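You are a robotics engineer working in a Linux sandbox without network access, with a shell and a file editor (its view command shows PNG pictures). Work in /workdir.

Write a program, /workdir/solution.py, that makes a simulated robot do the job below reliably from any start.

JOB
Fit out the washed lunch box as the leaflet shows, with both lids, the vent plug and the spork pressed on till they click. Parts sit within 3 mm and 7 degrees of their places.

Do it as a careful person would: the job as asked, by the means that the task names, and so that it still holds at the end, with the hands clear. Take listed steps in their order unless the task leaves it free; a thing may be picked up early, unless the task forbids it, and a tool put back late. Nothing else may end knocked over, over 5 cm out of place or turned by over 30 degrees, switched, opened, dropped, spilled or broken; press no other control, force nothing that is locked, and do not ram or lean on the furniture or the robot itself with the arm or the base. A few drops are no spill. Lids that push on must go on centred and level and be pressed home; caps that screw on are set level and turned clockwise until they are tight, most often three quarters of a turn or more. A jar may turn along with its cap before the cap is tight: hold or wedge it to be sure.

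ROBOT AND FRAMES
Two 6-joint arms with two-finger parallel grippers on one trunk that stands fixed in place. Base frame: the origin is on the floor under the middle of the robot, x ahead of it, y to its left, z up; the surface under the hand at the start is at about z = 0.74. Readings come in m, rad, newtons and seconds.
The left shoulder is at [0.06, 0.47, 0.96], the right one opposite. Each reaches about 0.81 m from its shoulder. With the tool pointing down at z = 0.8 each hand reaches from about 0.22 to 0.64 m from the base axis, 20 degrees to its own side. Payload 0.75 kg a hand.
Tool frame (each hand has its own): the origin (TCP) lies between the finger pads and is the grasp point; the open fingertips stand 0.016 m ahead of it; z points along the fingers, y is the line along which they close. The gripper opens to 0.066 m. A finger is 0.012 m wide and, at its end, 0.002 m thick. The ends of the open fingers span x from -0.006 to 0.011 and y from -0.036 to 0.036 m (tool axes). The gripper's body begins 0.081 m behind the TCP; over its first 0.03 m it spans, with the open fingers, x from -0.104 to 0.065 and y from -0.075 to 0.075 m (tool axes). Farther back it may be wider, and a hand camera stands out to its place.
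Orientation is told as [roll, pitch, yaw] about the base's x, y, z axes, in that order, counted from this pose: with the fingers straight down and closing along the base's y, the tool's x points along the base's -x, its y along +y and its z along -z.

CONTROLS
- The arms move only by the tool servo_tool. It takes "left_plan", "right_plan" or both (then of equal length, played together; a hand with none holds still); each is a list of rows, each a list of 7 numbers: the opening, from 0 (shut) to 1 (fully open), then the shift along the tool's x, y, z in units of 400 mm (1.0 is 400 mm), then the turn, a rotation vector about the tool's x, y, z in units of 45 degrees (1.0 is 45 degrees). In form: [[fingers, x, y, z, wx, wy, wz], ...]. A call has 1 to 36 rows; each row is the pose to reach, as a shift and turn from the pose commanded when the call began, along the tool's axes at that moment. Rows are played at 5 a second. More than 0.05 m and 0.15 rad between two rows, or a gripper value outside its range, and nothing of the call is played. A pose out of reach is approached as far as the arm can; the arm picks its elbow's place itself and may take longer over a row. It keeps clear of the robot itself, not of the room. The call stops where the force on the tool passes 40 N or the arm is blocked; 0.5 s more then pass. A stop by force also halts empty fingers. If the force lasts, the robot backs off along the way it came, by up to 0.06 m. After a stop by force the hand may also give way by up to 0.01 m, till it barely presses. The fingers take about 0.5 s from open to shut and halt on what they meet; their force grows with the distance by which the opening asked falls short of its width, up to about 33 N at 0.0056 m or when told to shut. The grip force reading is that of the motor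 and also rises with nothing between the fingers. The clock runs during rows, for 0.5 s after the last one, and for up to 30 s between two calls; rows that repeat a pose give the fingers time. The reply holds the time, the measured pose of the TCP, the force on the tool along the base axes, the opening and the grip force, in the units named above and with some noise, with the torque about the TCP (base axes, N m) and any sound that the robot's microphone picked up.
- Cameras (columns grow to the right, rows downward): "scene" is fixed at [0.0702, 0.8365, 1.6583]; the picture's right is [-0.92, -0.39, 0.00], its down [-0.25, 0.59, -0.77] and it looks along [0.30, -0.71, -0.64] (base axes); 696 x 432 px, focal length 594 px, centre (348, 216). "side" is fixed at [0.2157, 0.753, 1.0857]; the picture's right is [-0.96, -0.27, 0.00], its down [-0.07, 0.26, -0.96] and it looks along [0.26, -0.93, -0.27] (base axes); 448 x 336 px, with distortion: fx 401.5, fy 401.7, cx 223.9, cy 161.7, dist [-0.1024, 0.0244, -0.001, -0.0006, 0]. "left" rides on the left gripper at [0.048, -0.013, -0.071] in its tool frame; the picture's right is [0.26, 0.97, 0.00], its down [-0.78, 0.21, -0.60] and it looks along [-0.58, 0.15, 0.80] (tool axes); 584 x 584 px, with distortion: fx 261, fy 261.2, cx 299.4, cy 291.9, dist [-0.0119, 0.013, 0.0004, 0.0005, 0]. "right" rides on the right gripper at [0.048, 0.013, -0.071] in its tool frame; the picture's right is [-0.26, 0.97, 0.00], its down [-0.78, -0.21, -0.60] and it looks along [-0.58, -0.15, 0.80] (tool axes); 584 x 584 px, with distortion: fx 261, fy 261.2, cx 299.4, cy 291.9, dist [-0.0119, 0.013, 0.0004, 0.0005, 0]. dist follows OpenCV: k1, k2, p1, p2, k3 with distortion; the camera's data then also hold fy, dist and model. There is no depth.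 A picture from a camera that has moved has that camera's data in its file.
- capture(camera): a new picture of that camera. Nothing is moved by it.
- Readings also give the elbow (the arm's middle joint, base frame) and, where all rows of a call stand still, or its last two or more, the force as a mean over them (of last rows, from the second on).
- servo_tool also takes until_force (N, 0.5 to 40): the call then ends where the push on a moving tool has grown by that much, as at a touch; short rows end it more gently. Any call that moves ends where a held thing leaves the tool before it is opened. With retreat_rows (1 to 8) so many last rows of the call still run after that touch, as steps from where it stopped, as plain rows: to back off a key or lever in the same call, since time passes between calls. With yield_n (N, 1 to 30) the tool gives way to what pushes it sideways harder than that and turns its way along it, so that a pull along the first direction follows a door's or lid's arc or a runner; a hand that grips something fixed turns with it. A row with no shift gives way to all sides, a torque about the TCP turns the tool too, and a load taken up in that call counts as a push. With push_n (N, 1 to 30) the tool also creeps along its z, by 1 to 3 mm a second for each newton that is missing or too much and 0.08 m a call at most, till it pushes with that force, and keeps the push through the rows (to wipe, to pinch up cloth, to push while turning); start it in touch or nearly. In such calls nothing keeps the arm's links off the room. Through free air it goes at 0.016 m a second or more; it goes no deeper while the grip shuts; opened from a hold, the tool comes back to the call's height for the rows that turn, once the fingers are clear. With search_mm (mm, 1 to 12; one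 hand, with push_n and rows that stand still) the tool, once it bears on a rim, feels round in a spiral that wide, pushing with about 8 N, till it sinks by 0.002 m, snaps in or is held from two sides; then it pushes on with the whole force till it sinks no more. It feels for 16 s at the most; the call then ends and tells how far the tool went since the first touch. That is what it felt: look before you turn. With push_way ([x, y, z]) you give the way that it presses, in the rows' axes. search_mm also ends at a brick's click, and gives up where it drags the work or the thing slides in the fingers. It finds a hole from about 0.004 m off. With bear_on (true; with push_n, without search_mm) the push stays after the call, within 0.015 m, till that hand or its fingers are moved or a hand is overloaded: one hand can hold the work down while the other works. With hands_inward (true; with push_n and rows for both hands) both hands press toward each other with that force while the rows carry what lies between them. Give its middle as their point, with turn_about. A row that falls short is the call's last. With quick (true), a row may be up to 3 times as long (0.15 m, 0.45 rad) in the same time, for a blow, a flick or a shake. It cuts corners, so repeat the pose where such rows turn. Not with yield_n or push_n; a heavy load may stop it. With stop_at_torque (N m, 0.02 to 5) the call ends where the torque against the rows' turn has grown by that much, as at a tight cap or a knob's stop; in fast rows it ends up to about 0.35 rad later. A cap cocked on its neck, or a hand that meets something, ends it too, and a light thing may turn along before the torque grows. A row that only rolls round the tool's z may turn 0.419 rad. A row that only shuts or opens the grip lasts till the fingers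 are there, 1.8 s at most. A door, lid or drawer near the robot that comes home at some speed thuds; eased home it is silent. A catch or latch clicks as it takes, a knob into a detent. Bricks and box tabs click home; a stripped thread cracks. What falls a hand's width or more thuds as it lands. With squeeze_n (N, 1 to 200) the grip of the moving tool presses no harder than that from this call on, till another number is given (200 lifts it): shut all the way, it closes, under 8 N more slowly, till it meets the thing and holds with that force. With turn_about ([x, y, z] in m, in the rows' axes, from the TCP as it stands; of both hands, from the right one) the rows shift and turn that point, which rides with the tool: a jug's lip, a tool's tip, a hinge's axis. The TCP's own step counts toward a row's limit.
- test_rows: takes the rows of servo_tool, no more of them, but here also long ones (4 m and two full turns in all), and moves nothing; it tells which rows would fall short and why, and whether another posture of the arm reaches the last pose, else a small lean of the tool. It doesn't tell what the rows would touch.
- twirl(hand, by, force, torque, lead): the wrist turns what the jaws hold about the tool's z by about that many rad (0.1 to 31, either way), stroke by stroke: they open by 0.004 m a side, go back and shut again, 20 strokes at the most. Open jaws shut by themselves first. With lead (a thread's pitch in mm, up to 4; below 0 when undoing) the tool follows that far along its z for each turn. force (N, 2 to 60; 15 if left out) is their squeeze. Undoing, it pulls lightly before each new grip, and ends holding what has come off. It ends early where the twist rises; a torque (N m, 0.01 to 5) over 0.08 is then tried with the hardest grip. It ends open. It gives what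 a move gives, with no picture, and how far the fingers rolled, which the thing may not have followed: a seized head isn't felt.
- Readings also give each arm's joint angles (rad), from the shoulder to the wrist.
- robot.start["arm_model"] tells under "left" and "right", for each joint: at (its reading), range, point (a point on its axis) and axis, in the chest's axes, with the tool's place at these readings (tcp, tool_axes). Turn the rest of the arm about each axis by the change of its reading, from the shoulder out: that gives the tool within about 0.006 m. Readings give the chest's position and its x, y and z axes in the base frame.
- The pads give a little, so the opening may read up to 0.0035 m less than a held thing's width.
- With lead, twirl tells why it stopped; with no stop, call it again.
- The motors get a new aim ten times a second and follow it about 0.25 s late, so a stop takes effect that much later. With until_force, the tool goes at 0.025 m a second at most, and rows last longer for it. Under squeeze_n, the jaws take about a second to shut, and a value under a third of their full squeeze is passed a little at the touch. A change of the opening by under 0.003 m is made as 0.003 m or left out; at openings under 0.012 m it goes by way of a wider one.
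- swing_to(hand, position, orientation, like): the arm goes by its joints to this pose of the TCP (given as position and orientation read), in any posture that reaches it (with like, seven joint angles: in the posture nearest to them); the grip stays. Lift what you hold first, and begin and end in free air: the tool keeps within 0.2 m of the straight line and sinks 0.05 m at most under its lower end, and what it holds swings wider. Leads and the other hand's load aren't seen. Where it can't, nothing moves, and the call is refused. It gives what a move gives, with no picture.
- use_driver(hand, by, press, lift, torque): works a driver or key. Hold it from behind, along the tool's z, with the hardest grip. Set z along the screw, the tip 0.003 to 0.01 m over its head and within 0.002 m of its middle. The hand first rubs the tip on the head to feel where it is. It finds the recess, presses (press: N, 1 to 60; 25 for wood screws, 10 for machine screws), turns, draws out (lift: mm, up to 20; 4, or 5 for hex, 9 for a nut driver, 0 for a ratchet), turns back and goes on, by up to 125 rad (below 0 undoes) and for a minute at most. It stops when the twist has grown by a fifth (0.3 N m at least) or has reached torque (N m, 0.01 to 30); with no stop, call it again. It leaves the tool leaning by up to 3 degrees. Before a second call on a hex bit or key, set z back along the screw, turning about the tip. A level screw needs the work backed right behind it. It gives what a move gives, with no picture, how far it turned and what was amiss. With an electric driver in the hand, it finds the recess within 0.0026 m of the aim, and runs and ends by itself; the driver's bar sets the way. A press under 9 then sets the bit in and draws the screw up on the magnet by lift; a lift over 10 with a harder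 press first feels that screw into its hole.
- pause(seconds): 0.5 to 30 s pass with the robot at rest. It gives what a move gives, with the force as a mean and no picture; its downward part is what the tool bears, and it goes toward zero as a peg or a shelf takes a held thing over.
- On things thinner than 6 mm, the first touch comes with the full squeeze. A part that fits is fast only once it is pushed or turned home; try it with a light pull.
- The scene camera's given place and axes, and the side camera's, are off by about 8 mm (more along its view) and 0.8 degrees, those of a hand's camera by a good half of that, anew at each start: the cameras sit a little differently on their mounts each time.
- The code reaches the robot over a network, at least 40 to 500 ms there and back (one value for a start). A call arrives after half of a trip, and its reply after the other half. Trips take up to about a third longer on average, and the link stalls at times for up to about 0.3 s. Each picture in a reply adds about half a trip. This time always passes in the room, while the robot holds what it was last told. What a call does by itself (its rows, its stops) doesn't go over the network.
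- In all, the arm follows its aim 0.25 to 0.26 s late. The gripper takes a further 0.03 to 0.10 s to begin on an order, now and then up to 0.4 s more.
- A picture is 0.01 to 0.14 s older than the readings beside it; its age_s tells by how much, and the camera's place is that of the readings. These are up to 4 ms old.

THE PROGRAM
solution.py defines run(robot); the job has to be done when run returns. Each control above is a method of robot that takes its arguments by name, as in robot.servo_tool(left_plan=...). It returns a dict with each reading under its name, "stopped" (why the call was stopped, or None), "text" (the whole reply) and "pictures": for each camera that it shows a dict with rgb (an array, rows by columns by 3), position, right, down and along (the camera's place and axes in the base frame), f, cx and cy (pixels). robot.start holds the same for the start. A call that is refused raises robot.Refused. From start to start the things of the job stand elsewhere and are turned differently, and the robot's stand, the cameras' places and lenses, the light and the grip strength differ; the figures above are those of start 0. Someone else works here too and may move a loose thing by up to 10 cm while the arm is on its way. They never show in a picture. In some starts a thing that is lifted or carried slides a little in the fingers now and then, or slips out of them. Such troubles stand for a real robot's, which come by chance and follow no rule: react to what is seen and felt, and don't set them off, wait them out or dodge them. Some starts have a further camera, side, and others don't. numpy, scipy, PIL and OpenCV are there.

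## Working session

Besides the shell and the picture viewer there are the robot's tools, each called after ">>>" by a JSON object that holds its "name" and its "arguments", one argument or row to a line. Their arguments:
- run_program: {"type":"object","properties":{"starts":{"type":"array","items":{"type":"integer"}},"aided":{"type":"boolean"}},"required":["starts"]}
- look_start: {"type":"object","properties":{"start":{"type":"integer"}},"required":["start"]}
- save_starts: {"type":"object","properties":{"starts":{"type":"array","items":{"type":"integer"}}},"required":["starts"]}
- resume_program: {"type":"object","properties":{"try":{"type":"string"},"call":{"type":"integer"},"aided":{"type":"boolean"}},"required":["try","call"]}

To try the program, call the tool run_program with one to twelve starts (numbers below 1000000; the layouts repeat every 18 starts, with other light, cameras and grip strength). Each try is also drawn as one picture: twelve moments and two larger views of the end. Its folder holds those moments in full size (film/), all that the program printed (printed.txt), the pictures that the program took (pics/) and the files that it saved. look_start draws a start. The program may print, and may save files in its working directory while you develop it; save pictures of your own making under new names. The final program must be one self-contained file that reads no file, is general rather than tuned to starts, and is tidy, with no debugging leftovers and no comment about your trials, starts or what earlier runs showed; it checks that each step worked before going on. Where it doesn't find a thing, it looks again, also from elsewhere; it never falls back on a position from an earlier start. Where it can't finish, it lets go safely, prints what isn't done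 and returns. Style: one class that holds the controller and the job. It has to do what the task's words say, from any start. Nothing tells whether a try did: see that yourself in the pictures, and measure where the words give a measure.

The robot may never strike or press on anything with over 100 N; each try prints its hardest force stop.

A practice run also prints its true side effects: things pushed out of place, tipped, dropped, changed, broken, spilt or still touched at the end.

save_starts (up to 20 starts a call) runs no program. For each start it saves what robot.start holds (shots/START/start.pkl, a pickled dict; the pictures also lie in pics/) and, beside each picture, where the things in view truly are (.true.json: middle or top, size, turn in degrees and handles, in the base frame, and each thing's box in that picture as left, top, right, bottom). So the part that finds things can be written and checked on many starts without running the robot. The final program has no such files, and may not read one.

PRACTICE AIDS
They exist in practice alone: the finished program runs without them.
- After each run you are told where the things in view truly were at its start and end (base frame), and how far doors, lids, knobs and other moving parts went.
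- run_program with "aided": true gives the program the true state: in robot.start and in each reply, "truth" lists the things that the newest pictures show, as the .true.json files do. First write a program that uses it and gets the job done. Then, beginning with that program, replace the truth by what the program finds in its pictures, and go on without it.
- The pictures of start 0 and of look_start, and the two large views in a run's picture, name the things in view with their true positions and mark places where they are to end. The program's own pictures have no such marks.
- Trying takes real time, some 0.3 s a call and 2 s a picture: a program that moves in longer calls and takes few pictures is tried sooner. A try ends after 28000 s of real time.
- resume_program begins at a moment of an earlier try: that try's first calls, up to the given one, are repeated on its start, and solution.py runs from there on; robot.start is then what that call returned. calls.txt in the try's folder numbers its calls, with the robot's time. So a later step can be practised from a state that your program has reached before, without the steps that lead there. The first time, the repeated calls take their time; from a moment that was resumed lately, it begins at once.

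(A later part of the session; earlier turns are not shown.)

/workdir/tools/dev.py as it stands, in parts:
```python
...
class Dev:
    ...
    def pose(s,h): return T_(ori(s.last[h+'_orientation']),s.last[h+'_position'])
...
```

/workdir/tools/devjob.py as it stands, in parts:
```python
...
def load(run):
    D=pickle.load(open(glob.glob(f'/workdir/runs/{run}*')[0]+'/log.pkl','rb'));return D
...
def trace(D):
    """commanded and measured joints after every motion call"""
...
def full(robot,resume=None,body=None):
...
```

>>> {"name": "run_program", "arguments": {
  "starts": [0,1,8,3],
  "aided": true
}}

```text
start 0: the program ran to its end; ended at 1053 s after 637 calls; force stops 1, the hardest at 136 N; side effects: lunch ice is still touched; picture: runs/020_start0/film.png
truly, at the start (base frame, m): lunch box middle [0.516, -0.016, 0.77], turned 173.0 degrees; dressing pot middle [0.368, 0.209, 0.76], turned 2.0 degrees; long divider middle [0.586, 0.152, 0.774], turned -70.0 degrees; short divider middle [0.547, 0.138, 0.774], turned -70.0 degrees; ice pack middle [0.449, 0.242, 0.751], turned -24.0 degrees; dressing pot lid middle [0.331, 0.022, 0.746], turned 104.0 degrees; lunch box lid middle [0.523, -0.385, 0.757], turned 26.0 degrees; vent plug middle [0.507, -0.121, 0.75], turned -131.0 degrees; spork middle [0.313, -0.211, 0.757], turned -102.0 degrees; spork rest middle [0.314, -0.206, 0.746], turned -102.0 degrees; peg rack middle [0.568, 0.145, 0.755], turned -70.0 degrees
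truly, at the end (base frame, m): lunch box middle [0.33, 0.003, 0.77], turned 93.0 degrees; dressing pot middle [0.357, 0.054, 0.764], turned 54.0 degrees; long divider middle [0.329, 0.014, 0.768], turned -177.0 degrees; short divider middle [0.327, 0.053, 0.768], turned -88.0 degrees; ice pack middle [0.056, 0.468, 1.029], turned -120.0 degrees; dressing pot lid middle [0.357, 0.054, 0.782], turned 168.0 degrees; lunch box lid middle [0.523, -0.385, 0.757], turned 26.0 degrees; vent plug middle [0.507, -0.121, 0.75], turned -131.0 degrees; spork middle [0.313, -0.211, 0.757], turned -102.0 degrees; spork rest middle [0.314, -0.206, 0.746], turned -102.0 degrees
Setback: the box is not where it was
Setback: the box is not where it was
Setback: the box is not where it was
Setback: the box is not where it was
Setback: the box is not where it was
Given up, too many setbacks. Not done: ice pack, lid, plug, spork

start 1: the program ran to its end; ended at 579 s after 373 calls; force stops 0; side effects: lunch pot lid is still touched; picture: runs/020_start1/film.png
truly, at the start (base frame, m): lunch box middle [0.531, -0.097, 0.77], turned -76.0 degrees; dressing pot middle [0.363, -0.132, 0.76], turned -135.0 degrees; long divider middle [0.57, 0.095, 0.774], turned -105.0 degrees; short divider middle [0.53, 0.105, 0.774], turned -105.0 degrees; ice pack middle [0.355, -0.043, 0.751], turned 121.0 degrees; dressing pot lid middle [0.527, 0.257, 0.746], turned 102.0 degrees; lunch box lid middle [0.518, -0.295, 0.757], turned -6.0 degrees; vent plug middle [0.454, 0.041, 0.75], turned -40.0 degrees; spork middle [0.344, -0.299, 0.757], turned -59.0 degrees; spork rest middle [0.341, -0.295, 0.746], turned -59.0 degrees; peg rack middle [0.551, 0.1, 0.755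], turned -105.0 degrees; leaflet middle [0.764, -0.143, 0.873], turned -88.0 degrees
truly, at the end (base frame, m): lunch box middle [0.32, 0.015, 0.77], turned 89.0 degrees; dressing pot middle [0.349, 0.064, 0.764], turned 7.0 degrees; long divider middle [0.57, 0.095, 0.774], turned -105.0 degrees; short divider middle [0.53, 0.108, 0.774], turned -105.0 degrees; ice pack middle [0.359, 0.197, 0.751], turned 90.0 degrees; dressing pot lid middle [0.353, 0.468, 1.014], turned 119.0 degrees; lunch box lid middle [0.518, -0.295, 0.757], turned -6.0 degrees; vent plug middle [0.454, 0.041, 0.75], turned -40.0 degrees; spork middle [0.344, -0.299, 0.757], turned -59.0 degrees; juice jug middle [0.37, 0.506, 0.774], turned -90.0 degrees; dust cover middle [0.545, 0.525, 0.778], turned -90.0 degrees; spork rest middle [0.341, -0.295, 0.746], turned -59.0 degrees
Setback: the fingers do not get down beside the pot lid
Setback: the fingers do not get down beside the pot lid
Setback: the pot lid does not line up with its place
Setback: the box is not where it was
Setback: the pot lid does not line up with its place
Given up, too many setbacks. Not done: pot lid, long divider, short divider, ice pack, lid, plug, spork

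start 8: the program ran to its end; ended at 818 s after 576 calls; force stops 0; side effects: lunch pot lid is still touched; picture: runs/020_start8/film.png
truly, at the start (base frame, m): lunch box middle [0.497, -0.088, 0.77], turned -91.0 degrees; dressing pot middle [0.547, 0.231, 0.76], turned -55.0 degrees; long divider middle [0.627, 0.089, 0.774], turned -101.0 degrees; short divider middle [0.586, 0.097, 0.774], turned -101.0 degrees; ice pack middle [0.36, 0.187, 0.751], turned 155.0 degrees; dressing pot lid middle [0.356, -0.1, 0.746], turned -95.0 degrees; lunch box lid middle [0.568, -0.355, 0.757], turned 84.0 degrees; vent plug middle [0.386, 0.026, 0.75], turned -163.0 degrees; spork middle [0.333, -0.221, 0.757], turned -104.0 degrees; spork rest middle [0.334, -0.216, 0.746], turned -104.0 degrees; peg rack middle [0.608, 0.093, 0.755], turned -101.0 degrees; leaflet middle [0.797, -0.041, 0.873], turned -95.0 degrees
truly, at the end (base frame, m): lunch box middle [0.354, 0.009, 0.77], turned -1.0 degrees; dressing pot middle [0.403, -0.02, 0.764], turned -98.0 degrees; long divider middle [0.648, 0.084, 0.774], turned -102.0 degrees; short divider middle [0.608, 0.094, 0.774], turned -102.0 degrees; ice pack middle [0.36, 0.187, 0.751], turned 155.0 degrees; dressing pot lid middle [0.398, -0.495, 0.962], turned -148.0 degrees; lunch box lid middle [0.568, -0.355, 0.757], turned 84.0 degrees; vent plug middle [0.454, 0.161, 0.75], turned -143.0 degrees; spork middle [0.333, -0.221, 0.757], turned -104.0 degrees; juice jug middle [0.37, 0.507, 0.774], turned -90.0 degrees; dust cover middle [0.545, 0.525, 0.778], turned -90.0 degrees; spork rest middle [0.334, -0.216, 0.746], turned -104.0 degrees
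Setback: the pot lid does not line up with its place
Setback: the pot lid does not line up with its place
Setback: the box is not where it was
Setback: the box is not where it was
Setback: the box is not where it was
Given up, too many setbacks. Not done: pot lid, long divider, short divider, ice pack, lid, plug, spork

start 3: the program ran to its end; ended at 392 s after 261 calls; force stops 0; side effects: none; picture: runs/020_start3/film.png
truly, at the start (base frame, m): lunch box middle [0.454, -0.036, 0.77], turned -108.0 degrees; dressing pot middle [0.373, 0.369, 0.76], turned -39.0 degrees; long divider middle [0.552, 0.197, 0.774], turned -103.0 degrees; short divider middle [0.512, 0.206, 0.774], turned -103.0 degrees; ice pack middle [0.33, 0.14, 0.751], turned 114.0 degrees; dressing pot lid middle [0.605, 0.077, 0.746], turned -67.0 degrees; lunch box lid middle [0.557, -0.306, 0.757], turned -60.0 degrees; vent plug middle [0.621, -0.026, 0.75], turned 4.0 degrees; spork middle [0.319, -0.212, 0.757], turned -106.0 degrees; spork rest middle [0.32, -0.207, 0.746], turned -106.0 degrees; peg rack middle [0.533, 0.201, 0.755], turned -103.0 degrees
truly, at the end (base frame, m): lunch box middle [0.369, 0.017, 0.77], turned 30.0 degrees; dressing pot middle [0.426, 0.016, 0.764], turned -82.0 degrees; long divider middle [0.552, 0.197, 0.774], turned -103.0 degrees; short divider middle [0.512, 0.206, 0.774], turned -103.0 degrees; ice pack middle [0.33, 0.14, 0.751], turned 114.0 degrees; dressing pot lid middle [0.605, 0.077, 0.746], turned -67.0 degrees; lunch box lid middle [0.557, -0.306, 0.757], turned -60.0 degrees; vent plug middle [0.621, -0.026, 0.75], turned 4.0 degrees; spork middle [0.319, -0.212, 0.757], turned -106.0 degrees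; juice jug middle [0.37, 0.556, 0.774], turned -90.0 degrees; dust cover middle [0.545, 0.575, 0.778], turned -90.0 degrees; spork rest middle [0.32, -0.207, 0.746], turned -106.0 degrees; peg rack middle [0.533, 0.201, 0.755], turned -103.0 degrees
Setback: the fingers do not get down beside the pot lid
Setback: the fingers do not get down beside the pot lid
Setback: the fingers do not get down beside the pot lid
Setback: the fingers do not get down beside the pot lid
Setback: the fingers do not get down beside the pot lid
Given up, too many setbacks. Not done: pot lid, long divider, short divider, ice pack, lid, plug, spork
```

```bash
cd /workdir; cat > tools/lg.sh <<'E'
grep -v "^\[[0-9]*\]     down\|lowered" /workdir/runs/$1/full.txt | cut -c1-${W:-150}
E
grep -n "STOPPED\|Setback\|MARK\|TRUE\|=====" runs/020_start0/full.txt | cut -c1-260
```

```text
4:MARK survey 83
60:MARK arrange 156
62:[158] ===== pot left 0.89 0.0
102:TRUE pot [ 49. -30.   4.] -40 tilt 0 [0.744, 0.784]
103:MARK pot 197
105:[199] ===== pot lid left 1.12 0.0
149:TRUE pot lid [ 49. -30.  36.] 75 tilt 0 [0.776, 0.788]
150:MARK pot lid 243
153:[245] ===== long divider left 1.95 15.0
202:TRUE long divider [11.  0.  4.] 90 tilt 0 [0.744, 0.792]
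203:MARK long divider 298
205:[300] ===== short divider left 2.71 -10.0
254:TRUE short divider [51.  1.  4.] -180 tilt 0 [0.744, 0.792]
255:MARK short divider 345
257:[347] ===== ice pack left 0.98 0.0
362:Setback: the box is not where it was
365:[472] ===== ice pack left 3.01 0.0
366:[473] STOPPED stopped in row 31 (left hand): the arm was blocked (hand on the other arm); the commanded pose is now the measured one
369:[475] STOPPED stopped in row 5 (left hand): the arm was blocked (hand on the other arm); the commanded pose is now the measured one
371:[516] STOPPED stopped in row 7 (left hand): the arm was blocked (hand on the other arm); the commanded pose is now the measured one
375:Setback: the box is not where it was
376:[555] STOPPED stopped in row 6 (left hand): the force on the tool passed its limit at 136 N (the readings are from after the stop) (forearm on the other arm); the commanded pose is now the measured one
379:[557] ===== ice pack left 2.94 0.0
386:Setback: the box is not where it was
389:[625] ===== ice pack left 2.95 0.0
392:Setback: the box is not where it was
395:[632] ===== ice pack left 2.99 0.0
398:Setback: the box is not where it was
```

```bash
cd /workdir; sh tools/lg.sh 020_start3 | head -70
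```

```text
[80] track spork 170 0.92 [0.5 0.7 1.1 0.2 0.  0.1] [0.1 0.1 0.3 0.3 0.3 0.1]
[80] flip [(170, 0.92), (71, 0.42)]
  box [0. 0. 0.] yaw 0.0;  pot [1.7 3.2 0.1] yaw 0.0;  pot lid [ 0.3  0.9 -0.1] yaw 0.0;  long divider [-0.4  5.5 -0.4] yaw -0.8;  short divider [-1. 
MARK survey 81
[83] track box 266 0.92 [ 0.1  0.5 -0.3  0.1  0.1  0. ] [0.1 0.1 0.1 0.2 0.2 0.1]
[83] flip [(265, 0.91), (211, 0.8)]
[87] track box 186 0.9 [-0.1 -0.4  0.1 -0.3  0.   0. ] [0.1 0.1 0.1 0.1 0.1 0.1]
[87] flip [(183, 0.89), (154, 0.98)]
[93] closed 2.5 [ 1.  -0.  -0.6] 0.5 33.1
[95] grip box 132 0.84 [ 0.3  0.  -0.1 -0.5  0.1 -0.1]
[97] grip box 68 0.44 [-0.4 -0.1  0.8 -0.5  1.6 -0.1] SLID 139 0.9 [-0.2  0.3  1.3  0.1  4.4 -0. ]
[110] track box 226 0.92 [ 0.   0.4  0.7  0.3 -0.1  0.1] [0.1 0.1 0.1 0.2 0.1 0.1]
MARK arrange 111
[114] track pot 172 0.92 [-1.7 -0.2  2.2  0.  -0.   0.5] [0.2 0.2 0.2 0.3 0.3 1.8]
[114] ===== pot left 1.18 -10.0
[118] track pot 174 0.96 [-0.5  0.1 -0.1  0.1  0.1  0.4] [0.2 0.2 0.2 0.2 0.2 1.8]
[125] closed 36.7 [-0.4 -0.  -0.3] -0.13 33.5
[127] grip pot 126 0.8 [-0.5  0.3 -0.1  0.  -0.1  0.1]
[129] grip pot 140 0.89 [-0.1  0.1  0.2  0.   0.1 -0. ]
[129] track box 214 0.96 [ 0.8 -0.1 -1.2 -0.8  0.1 -0.3] [0.1 0.1 0.2 0.2 0.2 0.1]
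[140] grip pot 133 0.84 [ 0.1 -0.  -0.4 -0.  -0.3  0. ]
[140] track box 119 0.84 [-0.7  0.3  0.7  0.6  0.1  0.4] [0.1 0.2 0.1 0.3 0.2 0.3]
[140] line up 16.0 [-1.  -0.2  1.3 -0.1  0.4  0.5]
[148] grip pot 133 0.84 [ 0.1 -0.  -0.1 -0.1  0.   0. ]
[148] sunk 2.2 [ 1.  -0.1  2.1  0.1 -0.3  0.1]
[151] snaps 0
[152] track box 14 0.54 [ 1.2 -2.3 -0.3 -0.  -0.1  0.8] [1.7 2.9 0.6 0.3 0.3 3.4]
TRUE pot [ 48.9 -29.4   4. ] -112 tilt 0 [0.744, 0.784]
MARK pot 153
[155] track pot lid 86 0.96 [ 0.5 -0.6 -0.9 -0.1  0.  -2.2] [0.1 0.1 0.2 0.3 0.3 1.7]
[157] track pot lid 88 0.96 [ 0.2  0.2  0.1  0.  -0.1  0.5] [0.1 0.1 0.2 0.3 0.3 1.8]
[161] track pot lid 114 0.98 [-0.2 -0.5  0.9  0.1 -0.  -0.8] [0.1 0.  0.1 0.2 0.2 1.5]
Setback: the fingers do not get down beside the pot lid
[174] track box 227 0.93 [ 0.5  0.4 -0.2 -0.   0.1 -0.2] [0.1 0.1 0.1 0.2 0.2 0.1]
[174] flip [(227, 0.93), (201, 0.68)]
[176] track pot lid 89 0.94 [-0.   0.4 -0.7 -0.2  0.1  3.5] [0.1 0.1 0.2 0.3 0.3 1.8]
[178] track pot lid 87 0.96 [-0.2 -0.  -0.1  0.1 -0.   0.1] [0.1 0.1 0.2 0.3 0.3 1.7]
[182] track pot lid 109 0.97 [-0.5 -0.1  0.1 -0.   0.  -3.7] [0.1 0.  0.1 0.2 0.2 1.6]
Setback: the fingers do not get down beside the pot lid
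[196] track box 217 0.9 [-0.  -0.1  0.1 -0.  -0.1 -0. ] [0.1 0.1 0.1 0.2 0.2 0.1]
[196] flip [(221, 0.9), (198, 0.67)]
[198] track pot lid 44 0.96 [ 0.3  0.1  0.  -0.1 -0.1  2.6] [0.2 0.1 0.3 0.3 0.3 2.4]
[200] track pot lid 83 0.95 [ 0.5  0.  -0.1  0.   0.   1.1] [0.1 0.1 0.2 0.3 0.3 1.8]
[204] track pot lid 107 0.97 [-0.1 -0.2  0.7  0.  -0.1 -2.3] [0.1 0.  0.1 0.2 0.2 1.5]
Setback: the fingers do not get down beside the pot lid
[223] track box 224 0.91 [-0.1  0.2  0.1 -0.  -0.   0. ] [0.1 0.1 0.1 0.2 0.2 0.1]
[223] flip [(224, 0.92), (216, 0.7)]
[225] track pot lid 86 0.95 [ 0.  -0.  -0.8 -0.   0.1  0.8] [0.1 0.1 0.2 0.3 0.3 1.7]
[227] track pot lid 84 0.97 [-0.1  0.4 -0.1 -0.  -0.   0.7] [0.1 0.1 0.2 0.3 0.3 1.8]
[231] track pot lid 104 0.97 [ 0.1 -0.3  0.9  0.1  0.  -0. ] [0.1 0.  0.1 0.2 0.2 1.5]
Setback: the fingers do not get down beside the pot lid
[242] track box 214 0.91 [-0.  -0.   0.  -0.   0.1 -0. ] [0.1 0.1 0.1 0.2 0.2 0.1]
[242] flip [(220, 0.91), (198, 0.67)]
[244] track pot lid 88 0.95 [-0.1  0.2 -0.6 -0.  -0.   0.3] [0.1 0.1 0.2 0.3 0.3 1.8]
[246] track pot lid 86 0.97 [ 0.1 -0.2 -0.2 -0.1  0.  -1.1] [0.1 0.1 0.2 0.3 0.3 1.7]
[250] track pot lid 114 0.98 [-0.4  0.1  0.6  0.1 -0.  -3.4] [0.1 0.  0.1 0.2 0.2 1.5]
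Setback: the fingers do not get down beside the pot lid
Given up, too many setbacks. Not done: pot lid, long divider, short divider, ice pack, lid, plug, spork
```

```bash
cd /workdir; sed -n '255,400p' runs/020_start0/full.txt | grep -v "^\[[0-9]*\]     down\|lowered" | cut -c1-130 | head -80; sed -n '/^\[161\]/,/^\[174\]/p' runs/020_start3/full.txt | cut -c1-150
```

```text
MARK short divider 345
[347] track ice pack 202 0.97 [-0.7 -1.9 -0.3  0.  -0.1 -0.5] [0.1 0.1 0.1 0.3 0.3 0.1]
[347] ===== ice pack left 0.98 0.0
[351] track ice pack 235 0.93 [ 0.4  0.4  0.3  0.2  0.1 -0. ] [0.1 0.  0.1 0.2 0.3 0.1]
[357] closed 41.1 [-0.4 -0.  -1.5] -0.13 33.5
[359] grip ice pack 230 0.9 [ 0.4  0.  -0.2  0.8 -0.2 -0.2]
[361] grip ice pack 204 0.79 [ 0.   0.2 -0.1  0.   0.1 -0.2]
[361] track box 128 0.98 [ 0.5 -0.9 -0.2 -0.1 -0.2  0.2] [0.1 0.2 0.2 0.1 0.3 0.1]
[375] grip ice pack 226 0.88 [ 0.1 -0.2 -0.1 -0.  -0.5  0.3]
[375] track box 62 0.97 [-12.7  -1.1   0.1   0.2  -0.   -0.2] [10.   1.6  0.7  0.3  0.3  0.7]
[375] line up 18.0 [  1.5 -13.4   5.5   1.    1.1  -0.1]
[384] grip ice pack 226 0.88 [-0.  -0.  -0.1 -0.   0.   0. ]
[384] track box 57 0.97 [-0.  -0.2 -0.   0.   0.  -0. ] [10.   1.3  0.7  0.3  0.3  0.6]
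[384] line up 18.0 [ 0.  -0.5 -0.2  0.9  0.2 -0.2]
[390] grip ice pack 219 0.85 [-0.   0.   0.  -0.1  0.  -0. ]
[390] sunk 8.59 [ 1.9  1.3  7.5  0.7 -1.5 -0. ]
[390] BLOCKED
[399] grip ice pack 236 0.92 [ 0. -0.  0. -0. -0.  0.]
[399] track box 58 0.97 [-0.   0.2 -0.   0.   0.   0.7] [10.   1.4  0.7  0.3  0.3  0.6]
[399] line up 18.0 [ 0.8  0.5 -0.4  1.3  0.7  0.6]
[410] grip ice pack 226 0.88 [-0.   0.  -0.  -0.   0.2 -0. ]
[410] sunk 8.81 [ 3.1  1.7  7.2  0.9 -2.2 -0.1]
[410] BLOCKED
[419] grip ice pack 235 0.92 [ 0. -0.  0.  0.  0.  0.]
[419] track box 59 0.97 [-0.  -0.5  0.  -0.  -0.   0.1] [10.   1.4  0.7  0.3  0.3  0.6]
[419] line up 18.0 [1.3 0.6 1.3 0.8 0.2 0.4]
[425] grip ice pack 208 0.81 [-0.   0.  -0.  -0.   0.1 -0. ]
[425] sunk 7.98 [ 2.4  0.6  6.9  0.6 -1.6 -0.2]
[425] BLOCKED
[436] grip ice pack 229 0.9 [ 0.  -0.   0.   0.   0.1  0. ]
[436] track box 59 0.97 [ 4.8  0.2 -0.   0.  -0.  -0.1] [0.6 1.4 0.7 0.3 0.3 0.6]
[436] line up 18.0 [ 0.4  4.   0.4  1.5  0.8 -0.4]
[440] grip ice pack 216 0.85 [-0.  0. -0. -0. -0. -0.]
[440] track box 62 0.97 [-16.9  -0.2  -0.   -0.    0.   -0.1] [10.   1.5  0.7  0.3  0.3  0.6]
[440] line up 18.0 [  0.  -17.7   3.5   0.8   0.6  -0. ]
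[448] grip ice pack 230 0.9 [-0.  -0.  -0.   0.1  0.1 -0. ]
[448] track box 58 0.97 [-0.1 -0.3  0.  -0.   0.   0.5] [10.   1.4  0.7  0.3  0.3  0.6]
[448] line up 18.0 [0.2 0.6 0.8 1.  0.5 0.3]
[455] grip ice pack 218 0.85 [ 0.   0.   0.  -0.1 -0.1  0. ]
[455] sunk 8.14 [ 2.8  1.5  7.1  0.6 -1.5 -0.1]
[455] BLOCKED
[460] grip ice pack 232 0.91 [ 0.  -0.   0.1  0.1 -0.   0. ]
[460] track box 52 0.96 [-9.4 -1.5 -0.   0.   0.   0.9] [10.   1.5  0.7  0.3  0.3  0.7]
[460] line up 18.0 [ 3.3 -9.2  3.7  0.8  0.3  0.8]
[467] grip ice pack 232 0.91 [-0.  -0.  -0.1  0.1  0.1 -0. ]
[467] track box 38 0.95 [ 0.  -0.5  0.  -0.  -0.   0.6] [10.   1.4  0.7  0.3  0.3  0.7]
Setback: the box is not where it was
[472] track box 198 0.97 [ 8.3  1.8 -0.3 -0.1  0.2  0.3] [0.1 0.2 0.2 0.2 0.2 0.1]
[472] flip [(207, 0.92), (200, 0.7)]
[472] ===== ice pack left 3.01 0.0
[473] STOPPED stopped in row 31 (left hand): the arm was blocked (hand on the other arm); the commanded pose is now the measured o
[474] grip ice pack 238 0.93 [-0.1  0.   0.1  0.1  0.1 -0.1]
[474] track box 102 0.98 [ 3.7 -0.9 -0.3  0.3 -0.2  0.1] [0.4 0.3 0.3 0.2 0.1 0.2]
[475] STOPPED stopped in row 5 (left hand): the arm was blocked (hand on the other arm); the commanded pose is now the measured on
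[516] STOPPED stopped in row 7 (left hand): the arm was blocked (hand on the other arm); the commanded pose is now the measured on
[553] grip ice pack 242 0.94 [-0.1  0.  -0.1 -0.   0.   0.1]
[553] track box 28 0.93 [ 0.   0.1  0.7 -0.2  0.   0.1] [10.   1.2  0.7  0.3  0.3  0.6]
Setback: the box is not where it was
[555] STOPPED stopped in row 6 (left hand): the force on the tool passed its limit at 136 N (the readings are from after the stop)
[557] track box 208 0.89 [-3.   0.8  0.  -0.4  0.1 -0.1] [0.1 0.2 0.2 0.2 0.2 0.1]
[557] flip [(209, 0.9), (205, 0.85)]
[557] ===== ice pack left 2.94 0.0
[559] grip ice pack 240 0.94 [ 0.1  0.   0.1  0.1  0.  -0.1]
[559] track box 60 0.97 [ 3.6 -0.6  1.   0.3  0.1  0.5] [0.3 0.8 0.6 0.3 0.3 0.4]
[620] grip ice pack 113 0.44 [0.8 0.7 1.4 0.3 0.7 0.3] SLID 250 0.95 [-0.6 -0.   5.3 -0.2 -0.7  0.1]
[620] track box 35 0.92 [ 1.7  0.2 -0.4 -0.2 -0.1  0.4] [0.8 0.8 0.7 0.2 0.3 0.6]
Setback: the box is not where it was
[625] track box 211 0.9 [-3.5  0.9 -0.8 -0.2 -0.1 -0.4] [0.1 0.2 0.2 0.2 0.2 0.1]
[625] flip [(208, 0.91), (203, 0.91)]
[625] ===== ice pack left 2.95 0.0
[628] grip ice pack 134 0.52 [-0.  -0.1  0.5 -0.2 -0.8  0.4] SLID 244 0.92 [ 0.4  0.  -0.6 -0.9 -4.4 -0.2]
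[628] track box 0 0.0 [-0.  -0.   0.5  0.2 -0.  -0. ] [10.  10.   0.7  0.3  0.3 10. ]
Setback: the box is not where it was
[632] track box 205 0.92 [-0.1  0.1  0.1  0.1 -0.  -0. ] [0.1 0.2 0.2 0.2 0.2 0.1]
[632] flip [(204, 0.91), (198, 0.91)]
[632] ===== ice pack left 2.99 0.0
[635] grip ice pack 250 0.95 [ 0.4 -0.2 -0.6  0.   1.   0.5]
[635] track box 0 0.0 [-0.  -0.   0.4  0.1 -0.  -0. ] [10.  10.   0.7  0.3  0.3 10. ]
Setback: the box is not where it was
Given up, too many setbacks. Not done: ice pack, lid, plug, spork
[161] track pot lid 114 0.98 [-0.2 -0.5  0.9  0.1 -0.  -0.8] [0.1 0.  0.1 0.2 0.2 1.5]
[162]     down [ 1.2 -2.  -3.9 -0.4 -0.2 -0.5] [-1.8, 1.8, 1.2]
[163]     down [-1.5 -0.6 -3.4 -0.1  0.6 -0.2] [0.5, -1.3, 0.3]
[164]     down [ 0.6 -0.5  2.1 -0.4  0.3 -0.1] [-3.9, 3.3, 1.7]
[164]   lowered 3 [ 0.6 -0.5  2.1 -0.4  0.3 -0.1]
[165]     down [ 1.7 -1.3 -4.3 -0.7  0.1 -0.1] [-3.7, 3.3, 1.3]
[167]     down [ 0.1  1.1 -3.3  0.1  0.7  0.3] [-0.3, 1.0, 1.0]
[168]     down [ 0.1  0.7 -2.1  0.1  0.7  0.2] [-5.4, 5.1, 5.6]
[169]     down [-0.7  2.2 -2.   0.3  0.7 -0.1] [-8.4, 6.2, 7.2]
Setback: the fingers do not get down beside the pot lid
[174] track box 227 0.93 [ 0.5  0.4 -0.2 -0.   0.1 -0.2] [0.1 0.1 0.1 0.2 0.2 0.1]
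```

View /workdir/runs/020_start0/film.png

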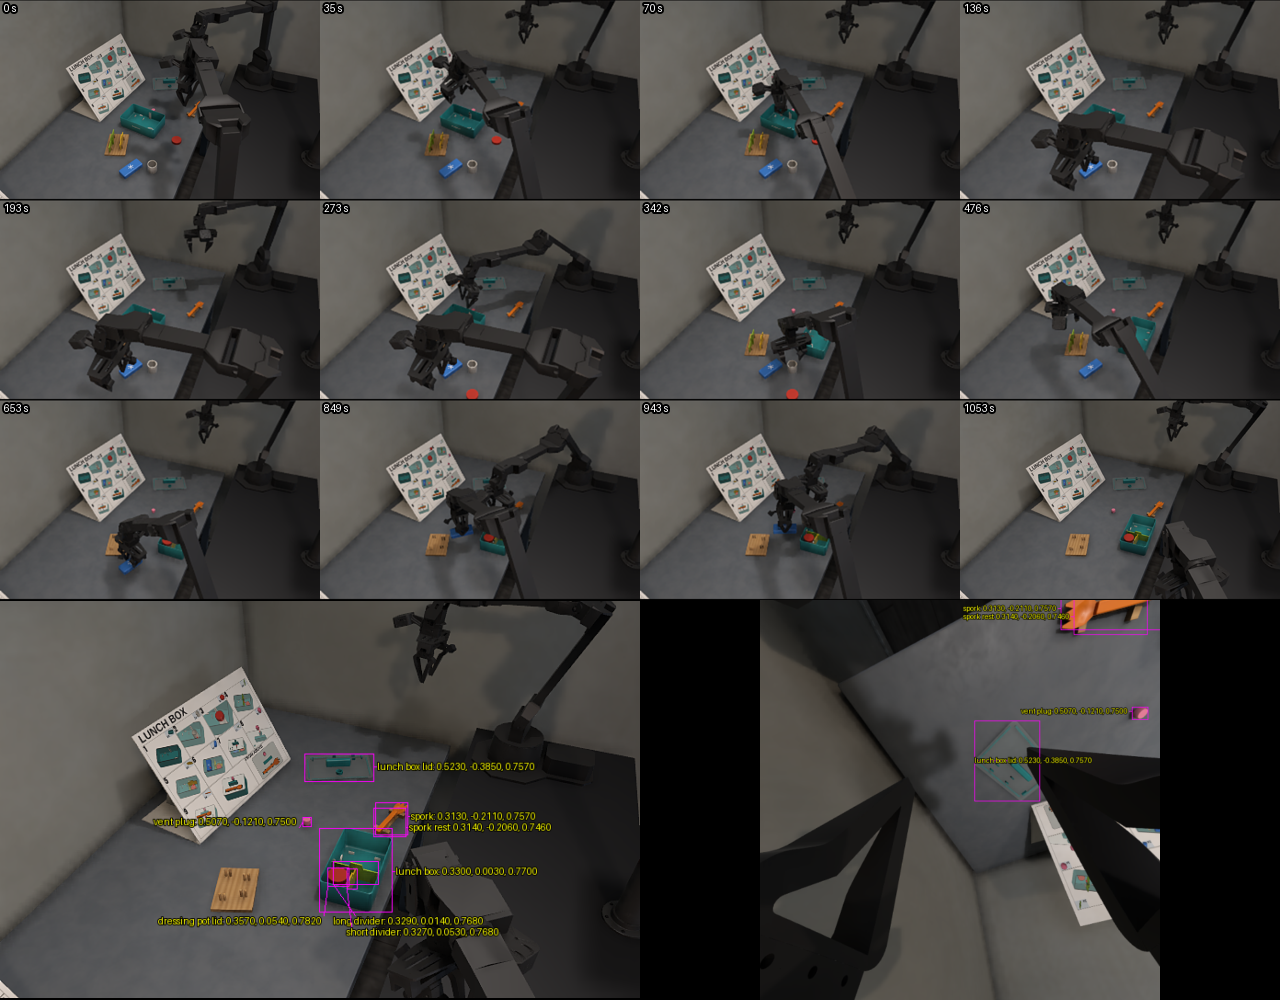

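```bash
cd /workdir/tools; python - <<'E'
from devjob import *
D=load('020_start0')
for t in trace(D):
    if t.i in (472,474,475,476,515,516,554,555,557,558,560,570,600,619,625,626,636): print(t.i+1,t.h,(t.aim[:3,3]*1000),(t.pose[:3,3]*1000),np.array(t.rec[t.h+'_joint angles'])*10,[l for l in t.rec['text'].split('\n') if not l.startswith(('left','right','time','chest'))])
E
cd ..; sh tools/lg.sh 020_start1 | head -24;  sh tools/lg.sh 020_start8 | head -50
```

```text
473 left [445.4 209.3 872.1] [445.4 209.3 872.1] [  5.8   5.    0.   15.    0.5  11.7 -13.8] ['stops so far: 1', 'stopped in row 31 (left hand): the arm was blocked (hand on the other arm); the commanded pose is now the measured one']
475 left [480.7 185.  870.4] [480.7 185.  870.4] [  5.8   6.5   0.   12.4   0.3  12.8 -16.2] ['stops so far: 2', 'stopped in row 5 (left hand): the arm was blocked (hand on the other arm); the commanded pose is now the measured one']
476 left [471.3 170.2 883. ] [476.7 186.4 872. ] [  5.8   6.4   0.   12.5   0.3  12.9 -16.3] ['stops so far: 2']
477 left [461.8 155.5 883.2] [476.8 184.  872.7] [  5.8   6.4   0.   12.5   0.5  12.8 -16.6] ['stops so far: 2']
516 left [433.3 136.2 868.3] [433.3 136.2 868.3] [  6.8   8.3   0.    9.5   1.4  16.5 -19.3] ['stops so far: 3', 'stopped in row 7 (left hand): the arm was blocked (hand on the other arm); the commanded pose is now the measured one']
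517 left [428.2 117.6 879.6] [425.9 119.2 873.7] [  7.    8.1   0.    9.6   1.6  16.1 -19.4] ['stops so far: 3']
555 left [439.3 136.7 909.5] [439.3 136.7 909.5] [  7.    9.8   0.    5.5   0.7  20.1 -19.2] ['the left forearm leant on something, up to 75 N', 'hardest press of base, trunk or arm so far: 73 N', 'stops so far: 4, the hardest at 136 N', 'stopped in row 6 (left hand): the force on the tool passed its limit at 136 N (the readings are from after the stop) (forearm on the other arm); the commanded pose is now the measured one']
556 right [341.   25.2 891.6] [372.8  13.  944.9] [ 9.9  8.1  0.   7.   0.  15.4  0.8] ['the left forearm leant on something, up to 20 N', 'hardest press of base, trunk or arm so far: 73 N', 'stops so far: 4, the hardest at 136 N']
558 left [325.7 -42.9 888.9] [439.5 126.8 894. ] [  7.    5.9   0.   12.5   0.9  12.7 -19.8] ['the left forearm leant on something, up to 11 N', 'hardest press of base, trunk or arm so far: 73 N', 'stops so far: 4, the hardest at 136 N']
561 left [259.2  46.3 912.6] [425.1 135.4 903.3] [  7.    5.5   0.   12.9   1.   13.1 -19.8] ['the left wrist leant on something, up to 5 N', 'hardest press of base, trunk or arm so far: 73 N', 'stops so far: 4, the hardest at 136 N']
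571 left [116.8 -51.4 920.7] [424.1 135.7 905.8] [  7.    5.5   0.   13.    1.   13.1 -19.8] ['hardest press of base, trunk or arm so far: 73 N', 'stops so far: 4, the hardest at 136 N']
601 left [ 178.4  -74.7 1068.3] [ 468.6  289.1 1026.5] [  4.3   6.9   0.    7.   -0.4  21.9 -19.1] ['hardest press of base, trunk or arm so far: 73 N', 'stops so far: 4, the hardest at 136 N']
626 left [363.1  24.8 888.1] [ 126.5  509.5 1040.1] [  1.9  -7.1   0.   23.4  -2.9  19.9 -30.6] ['hardest press of base, trunk or arm so far: 73 N', 'stops so far: 4, the hardest at 136 N']
627 left [325.7 -42.8 888.7] [  64.5  467.7 1047.7] [  7.2  -8.7   0.   23.8  -0.1  21.8 -28.3] ['the left upper arm leant on something, up to 17 N', 'hardest press of base, trunk or arm so far: 73 N', 'stops so far: 4, the hardest at 136 N']
637 right [ 359.9 -472.6 1025.6] [ 320.9 -484.7 1033.1] [-1.5 -3.7  0.  20.4  1.3 14.  -0.4] ['the left upper arm leant on something, up to 10 N', 'hardest press of base, trunk or arm so far: 73 N', 'stops so far: 4, the hardest at 136 N']
  box [0. 0. 0.] yaw 0.0;  pot [ 2.9 -0.3  0.4] yaw 0.0;  pot lid [ 1.8  3.  -0.1] yaw 0.0;  long divider [-0.6 -0.4 -0.8] yaw 0.2;  short divider [-0
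MARK survey 49
[52] track rack 221 0.99 [-0.7  2.3 -0.7 -0.   0.  -0.1] [0.1 0.  0.1 0.2 0.2 0. ]
[54] track long divider 155 0.89 [ 0.7  1.8  0.3  0.2 -0.3 -0.3] [0.1 0.1 0.2 0.1 0.2 0.1]
[54] flip [(155, 0.89), (145, 0.87)]
[56] track short divider 108 0.8 [-0.8  1.4 -0.1 -0.1 -0.1 -0.2] [0.1 0.1 0.3 0.1 0.2 0.1]
[60] track short divider 104 0.74 [-0.3  0.3  0.3  0.1 -0.   0.1] [0.1 0.1 0.2 0.1 0.2 0.1]
[66] tow 29.7 30.0 21.0
[67] STOPPED stopped in row 3 (left hand): the held thing left the tool; the commanded pose is now the measured one
[68]   towed [ -5.    3.4 -13.8   1.    0.9   0.2] [5.8, -3.8, -1.9]
[69]   towed [ -5.6   4.2 -11.7   0.9   1.3   0.3] [5.6, -4.4, -1.7]
[70]   towed [ -4.6   3.7 -12.5   0.9   1.    0.3] [4.9, -5.0, -0.7]
[71]   towed [-3.   2.8 -5.6  0.5  0.5  0.1] [4.9, -4.8, -0.8]
[83] track ice pack 176 0.98 [-0.  -1.4  1.7  0.4  0.  -0.2] [0.1 0.1 0.2 0.3 0.3 0.1]
[88] track ice pack 197 0.97 [-0.  -0.6 -0.6  0.1 -0.  -0.6] [0.1 0.1 0.1 0.2 0.3 0.1]
[100] closed 41.0 [-0.5 -0.  -3. ] -0.5 33.3
[102] grip ice pack 210 0.91 [ 0.3  0.4 -0.4  0.1  0.1 -0.1]
[104] grip ice pack 200 0.86 [ 0.   0.   0.1  0.  -0.1 -0.1]
[149] track ice pack 183 0.96 [ 0.8  1.5 -0.6  0.2 -0.   0.5] [0.1 0.1 0.2 0.2 0.3 0.1]
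[152] track box 313 0.9 [-0.2  0.2  0.3 -0.2  0.2 -0. ] [0.1 0.1 0.1 0.1 0.1 0.1]
[152] flip [(305, 0.9), (241, 0.8)]
[156] track box 115 0.98 [ 0.1 -0.2 -0.2  0.1 -0.1  0. ] [0.2 0.3 0.6 0.3 0.3 0.1]
[156] flip [(116, 0.98), (122, 0.51)]
[162] closed 2.4 [ 0.3  0.  -1. ] -0.03 32.7
[80] track spork 170 0.9 [0.4 0.  0.8 0.1 0.  0. ] [0.1 0.1 0.3 0.3 0.3 0.1]
[80] flip [(168, 0.9), (72, 0.42)]
  box [0. 0. 0.] yaw 0.0;  pot [1.6 1.8 0.2] yaw 0.0;  pot lid [-0.2  0.3 -0.2] yaw 0.0;  long divider [-1.2  4.2  0.2] yaw 0.3;  short divider [ 0.8 
MARK survey 81
[84] track rack 189 0.99 [-0.7  1.1  0.  -0.1  0.   0.1] [0.1 0.1 0.2 0.2 0.3 0.1]
[86] track long divider 156 0.89 [ 0.6 -0.7  0.3  0.3  0.1  0.2] [0.1 0.1 0.2 0.1 0.2 0.1]
[86] flip [(155, 0.89), (146, 0.86)]
[88] track short divider 103 0.73 [ 1.1  3.6  1.4 -0.4  0.  -0.3] [0.1 0.1 0.2 0.1 0.2 0.1]
[92] track short divider 138 0.83 [-0.  -0.3  0.1  0.1  0.3 -0.3] [0.1 0.1 0.1 0.1 0.2 0.2]
[99] tow 0.0 30.0 21.0
[104] track rack 150 0.85 [ -0.7 -12.7   0.   -0.   -0.   -0.8] [0.1 0.1 0.2 0.3 0.3 0.1]
[106] track long divider 146 0.88 [ 0.9 12.3 -0.  -0.  -0.  -0.8] [0.1 0.1 0.2 0.2 0.2 0.1]
[106] flip [(149, 0.9), (141, 0.88)]
[108] track short divider 111 0.85 [ -0.2 -12.   -0.1   0.1  -0.2  -0.6] [0.1 0.1 0.2 0.1 0.2 0.2]
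[112] track short divider 134 0.8 [ 0.  -0.2  0.3 -0.   0.3 -0.1] [0.1 0.1 0.1 0.1 0.1 0.1]
[121] tow 0.0 40.0 21.0
[126] track plug 44 0.96 [-3.   0.9 -0.2  0.1 -0.1  2.7] [0.1 0.1 0.7 0.3 0.3 1.4]
[130] track plug 51 0.96 [ 0.4 -0.  -0.8 -0.1 -0.1 -7.1] [0.1 0.1 0.3 0.3 0.3 4.2]
[138] closed 18.5 [-0.   0.  -1.9] 0.48 33.0
[140] grip plug 34 0.92 [-1.5  1.1  1.1  0.2 -1.   0. ]
[142] grip plug 32 0.89 [-0.2 -0.1  0.2 -0.  -0.   0. ]
[158] track plug 46 0.96 [-0.7 -0.6 -0.2  0.  -0.  23.6] [0.3 0.1 0.7 0.3 0.3 1.8]
[161] track box 278 0.94 [ 0.8 -0.3 -0.2 -0.1 -0.1 -0.1] [0.1 0.1 0.1 0.1 0.2 0.1]
[161] flip [(278, 0.94), (211, 0.8)]
[165] track box 194 0.93 [ 0.3 -0.4  0.4  0.2  0.2 -0.1] [0.1 0.1 0.1 0.2 0.1 0.1]
[165] flip [(192, 0.93), (140, 0.77)]
[174] closed 2.3 [-0.4 -0.   0.3] 0.08 33.0
[176] grip box 157 0.91 [-0.4 -0.2  0.2 -0.1  0.   0. ]
[178] grip box 126 0.73 [ 0.1  0.   0.1 -0.1 -0.1  0.1]
[192] track box 121 0.72 [ 0.2  0.5 -0.5  0.   0.1 -2.3] [0.1 0.1 0.3 0.3 0.3 0.1]
MARK arrange 193
[196] track pot 153 0.86 [-2.9  0.5  1.3  0.1  0.  -2.3] [0.2 0.2 0.2 0.3 0.3 1.9]
[196] ===== pot left 1.33 -15.0
[200] track pot 140 0.85 [ 1.  -0.  -0.   0.   0.1 -1.2] [0.3 0.2 0.2 0.2 0.2 2.2]
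[208] closed 37.0 [-0.4 -0.  -0.4] -0.2 33.4
[210] grip pot 126 0.89 [-0.3  0.6  0.5  0.1  0.4 -0.1]
[212] grip pot 122 0.86 [-0.1  0.1  0.2  0.1 -0.  -0. ]
[212] track box 176 0.79 [-1.5 -2.   0.   0.  -0.2  2.9] [0.1 0.1 0.2 0.2 0.2 0.1]
[221] grip pot 114 0.8 [ 0.  -0.1 -0.1  0.2 -0.3 -0.1]
[221] track box 135 0.8 [-0.2  0.2  0.5  0.   0.2 -0.5] [0.2 0.3 0.1 0.2 0.2 0.3]
[221] line up 16.0 [-0.1 -0.1 -0.1  0.4 -0.3 -0.6]
[231] grip pot 102 0.72 [-0.2  0.1 -0.2 -0.1 -0.3  0.1]
[231] sunk 1.25 [ 2.2  1.4  1.   0.1 -0.7  0.2]
[234] snaps 0
[235] track box 160 0.73 [ 0.9 -2.4 -0.3 -0.  -0.1  1.1] [0.1 0.1 0.1 0.2 0.2 0.2]
[235] measure pot 103 0.66 [-0.6  1.2  1.1 -0.  -0.1 -0.6] [0.2 0.2 0.2 0.2 0.2 1.5]
TRUE pot [ 48.5 -28.9   4. ] -98 tilt 0 [0.744, 0.784]
MARK pot 236
[239] track pot lid 93 0.98 [-0.9 -0.1 -0.6  0.1 -0.   3. ] [0.1 0.1 0.2 0.3 0.3 1.7]
[239] ===== pot lid right 1.07 -5.0
```

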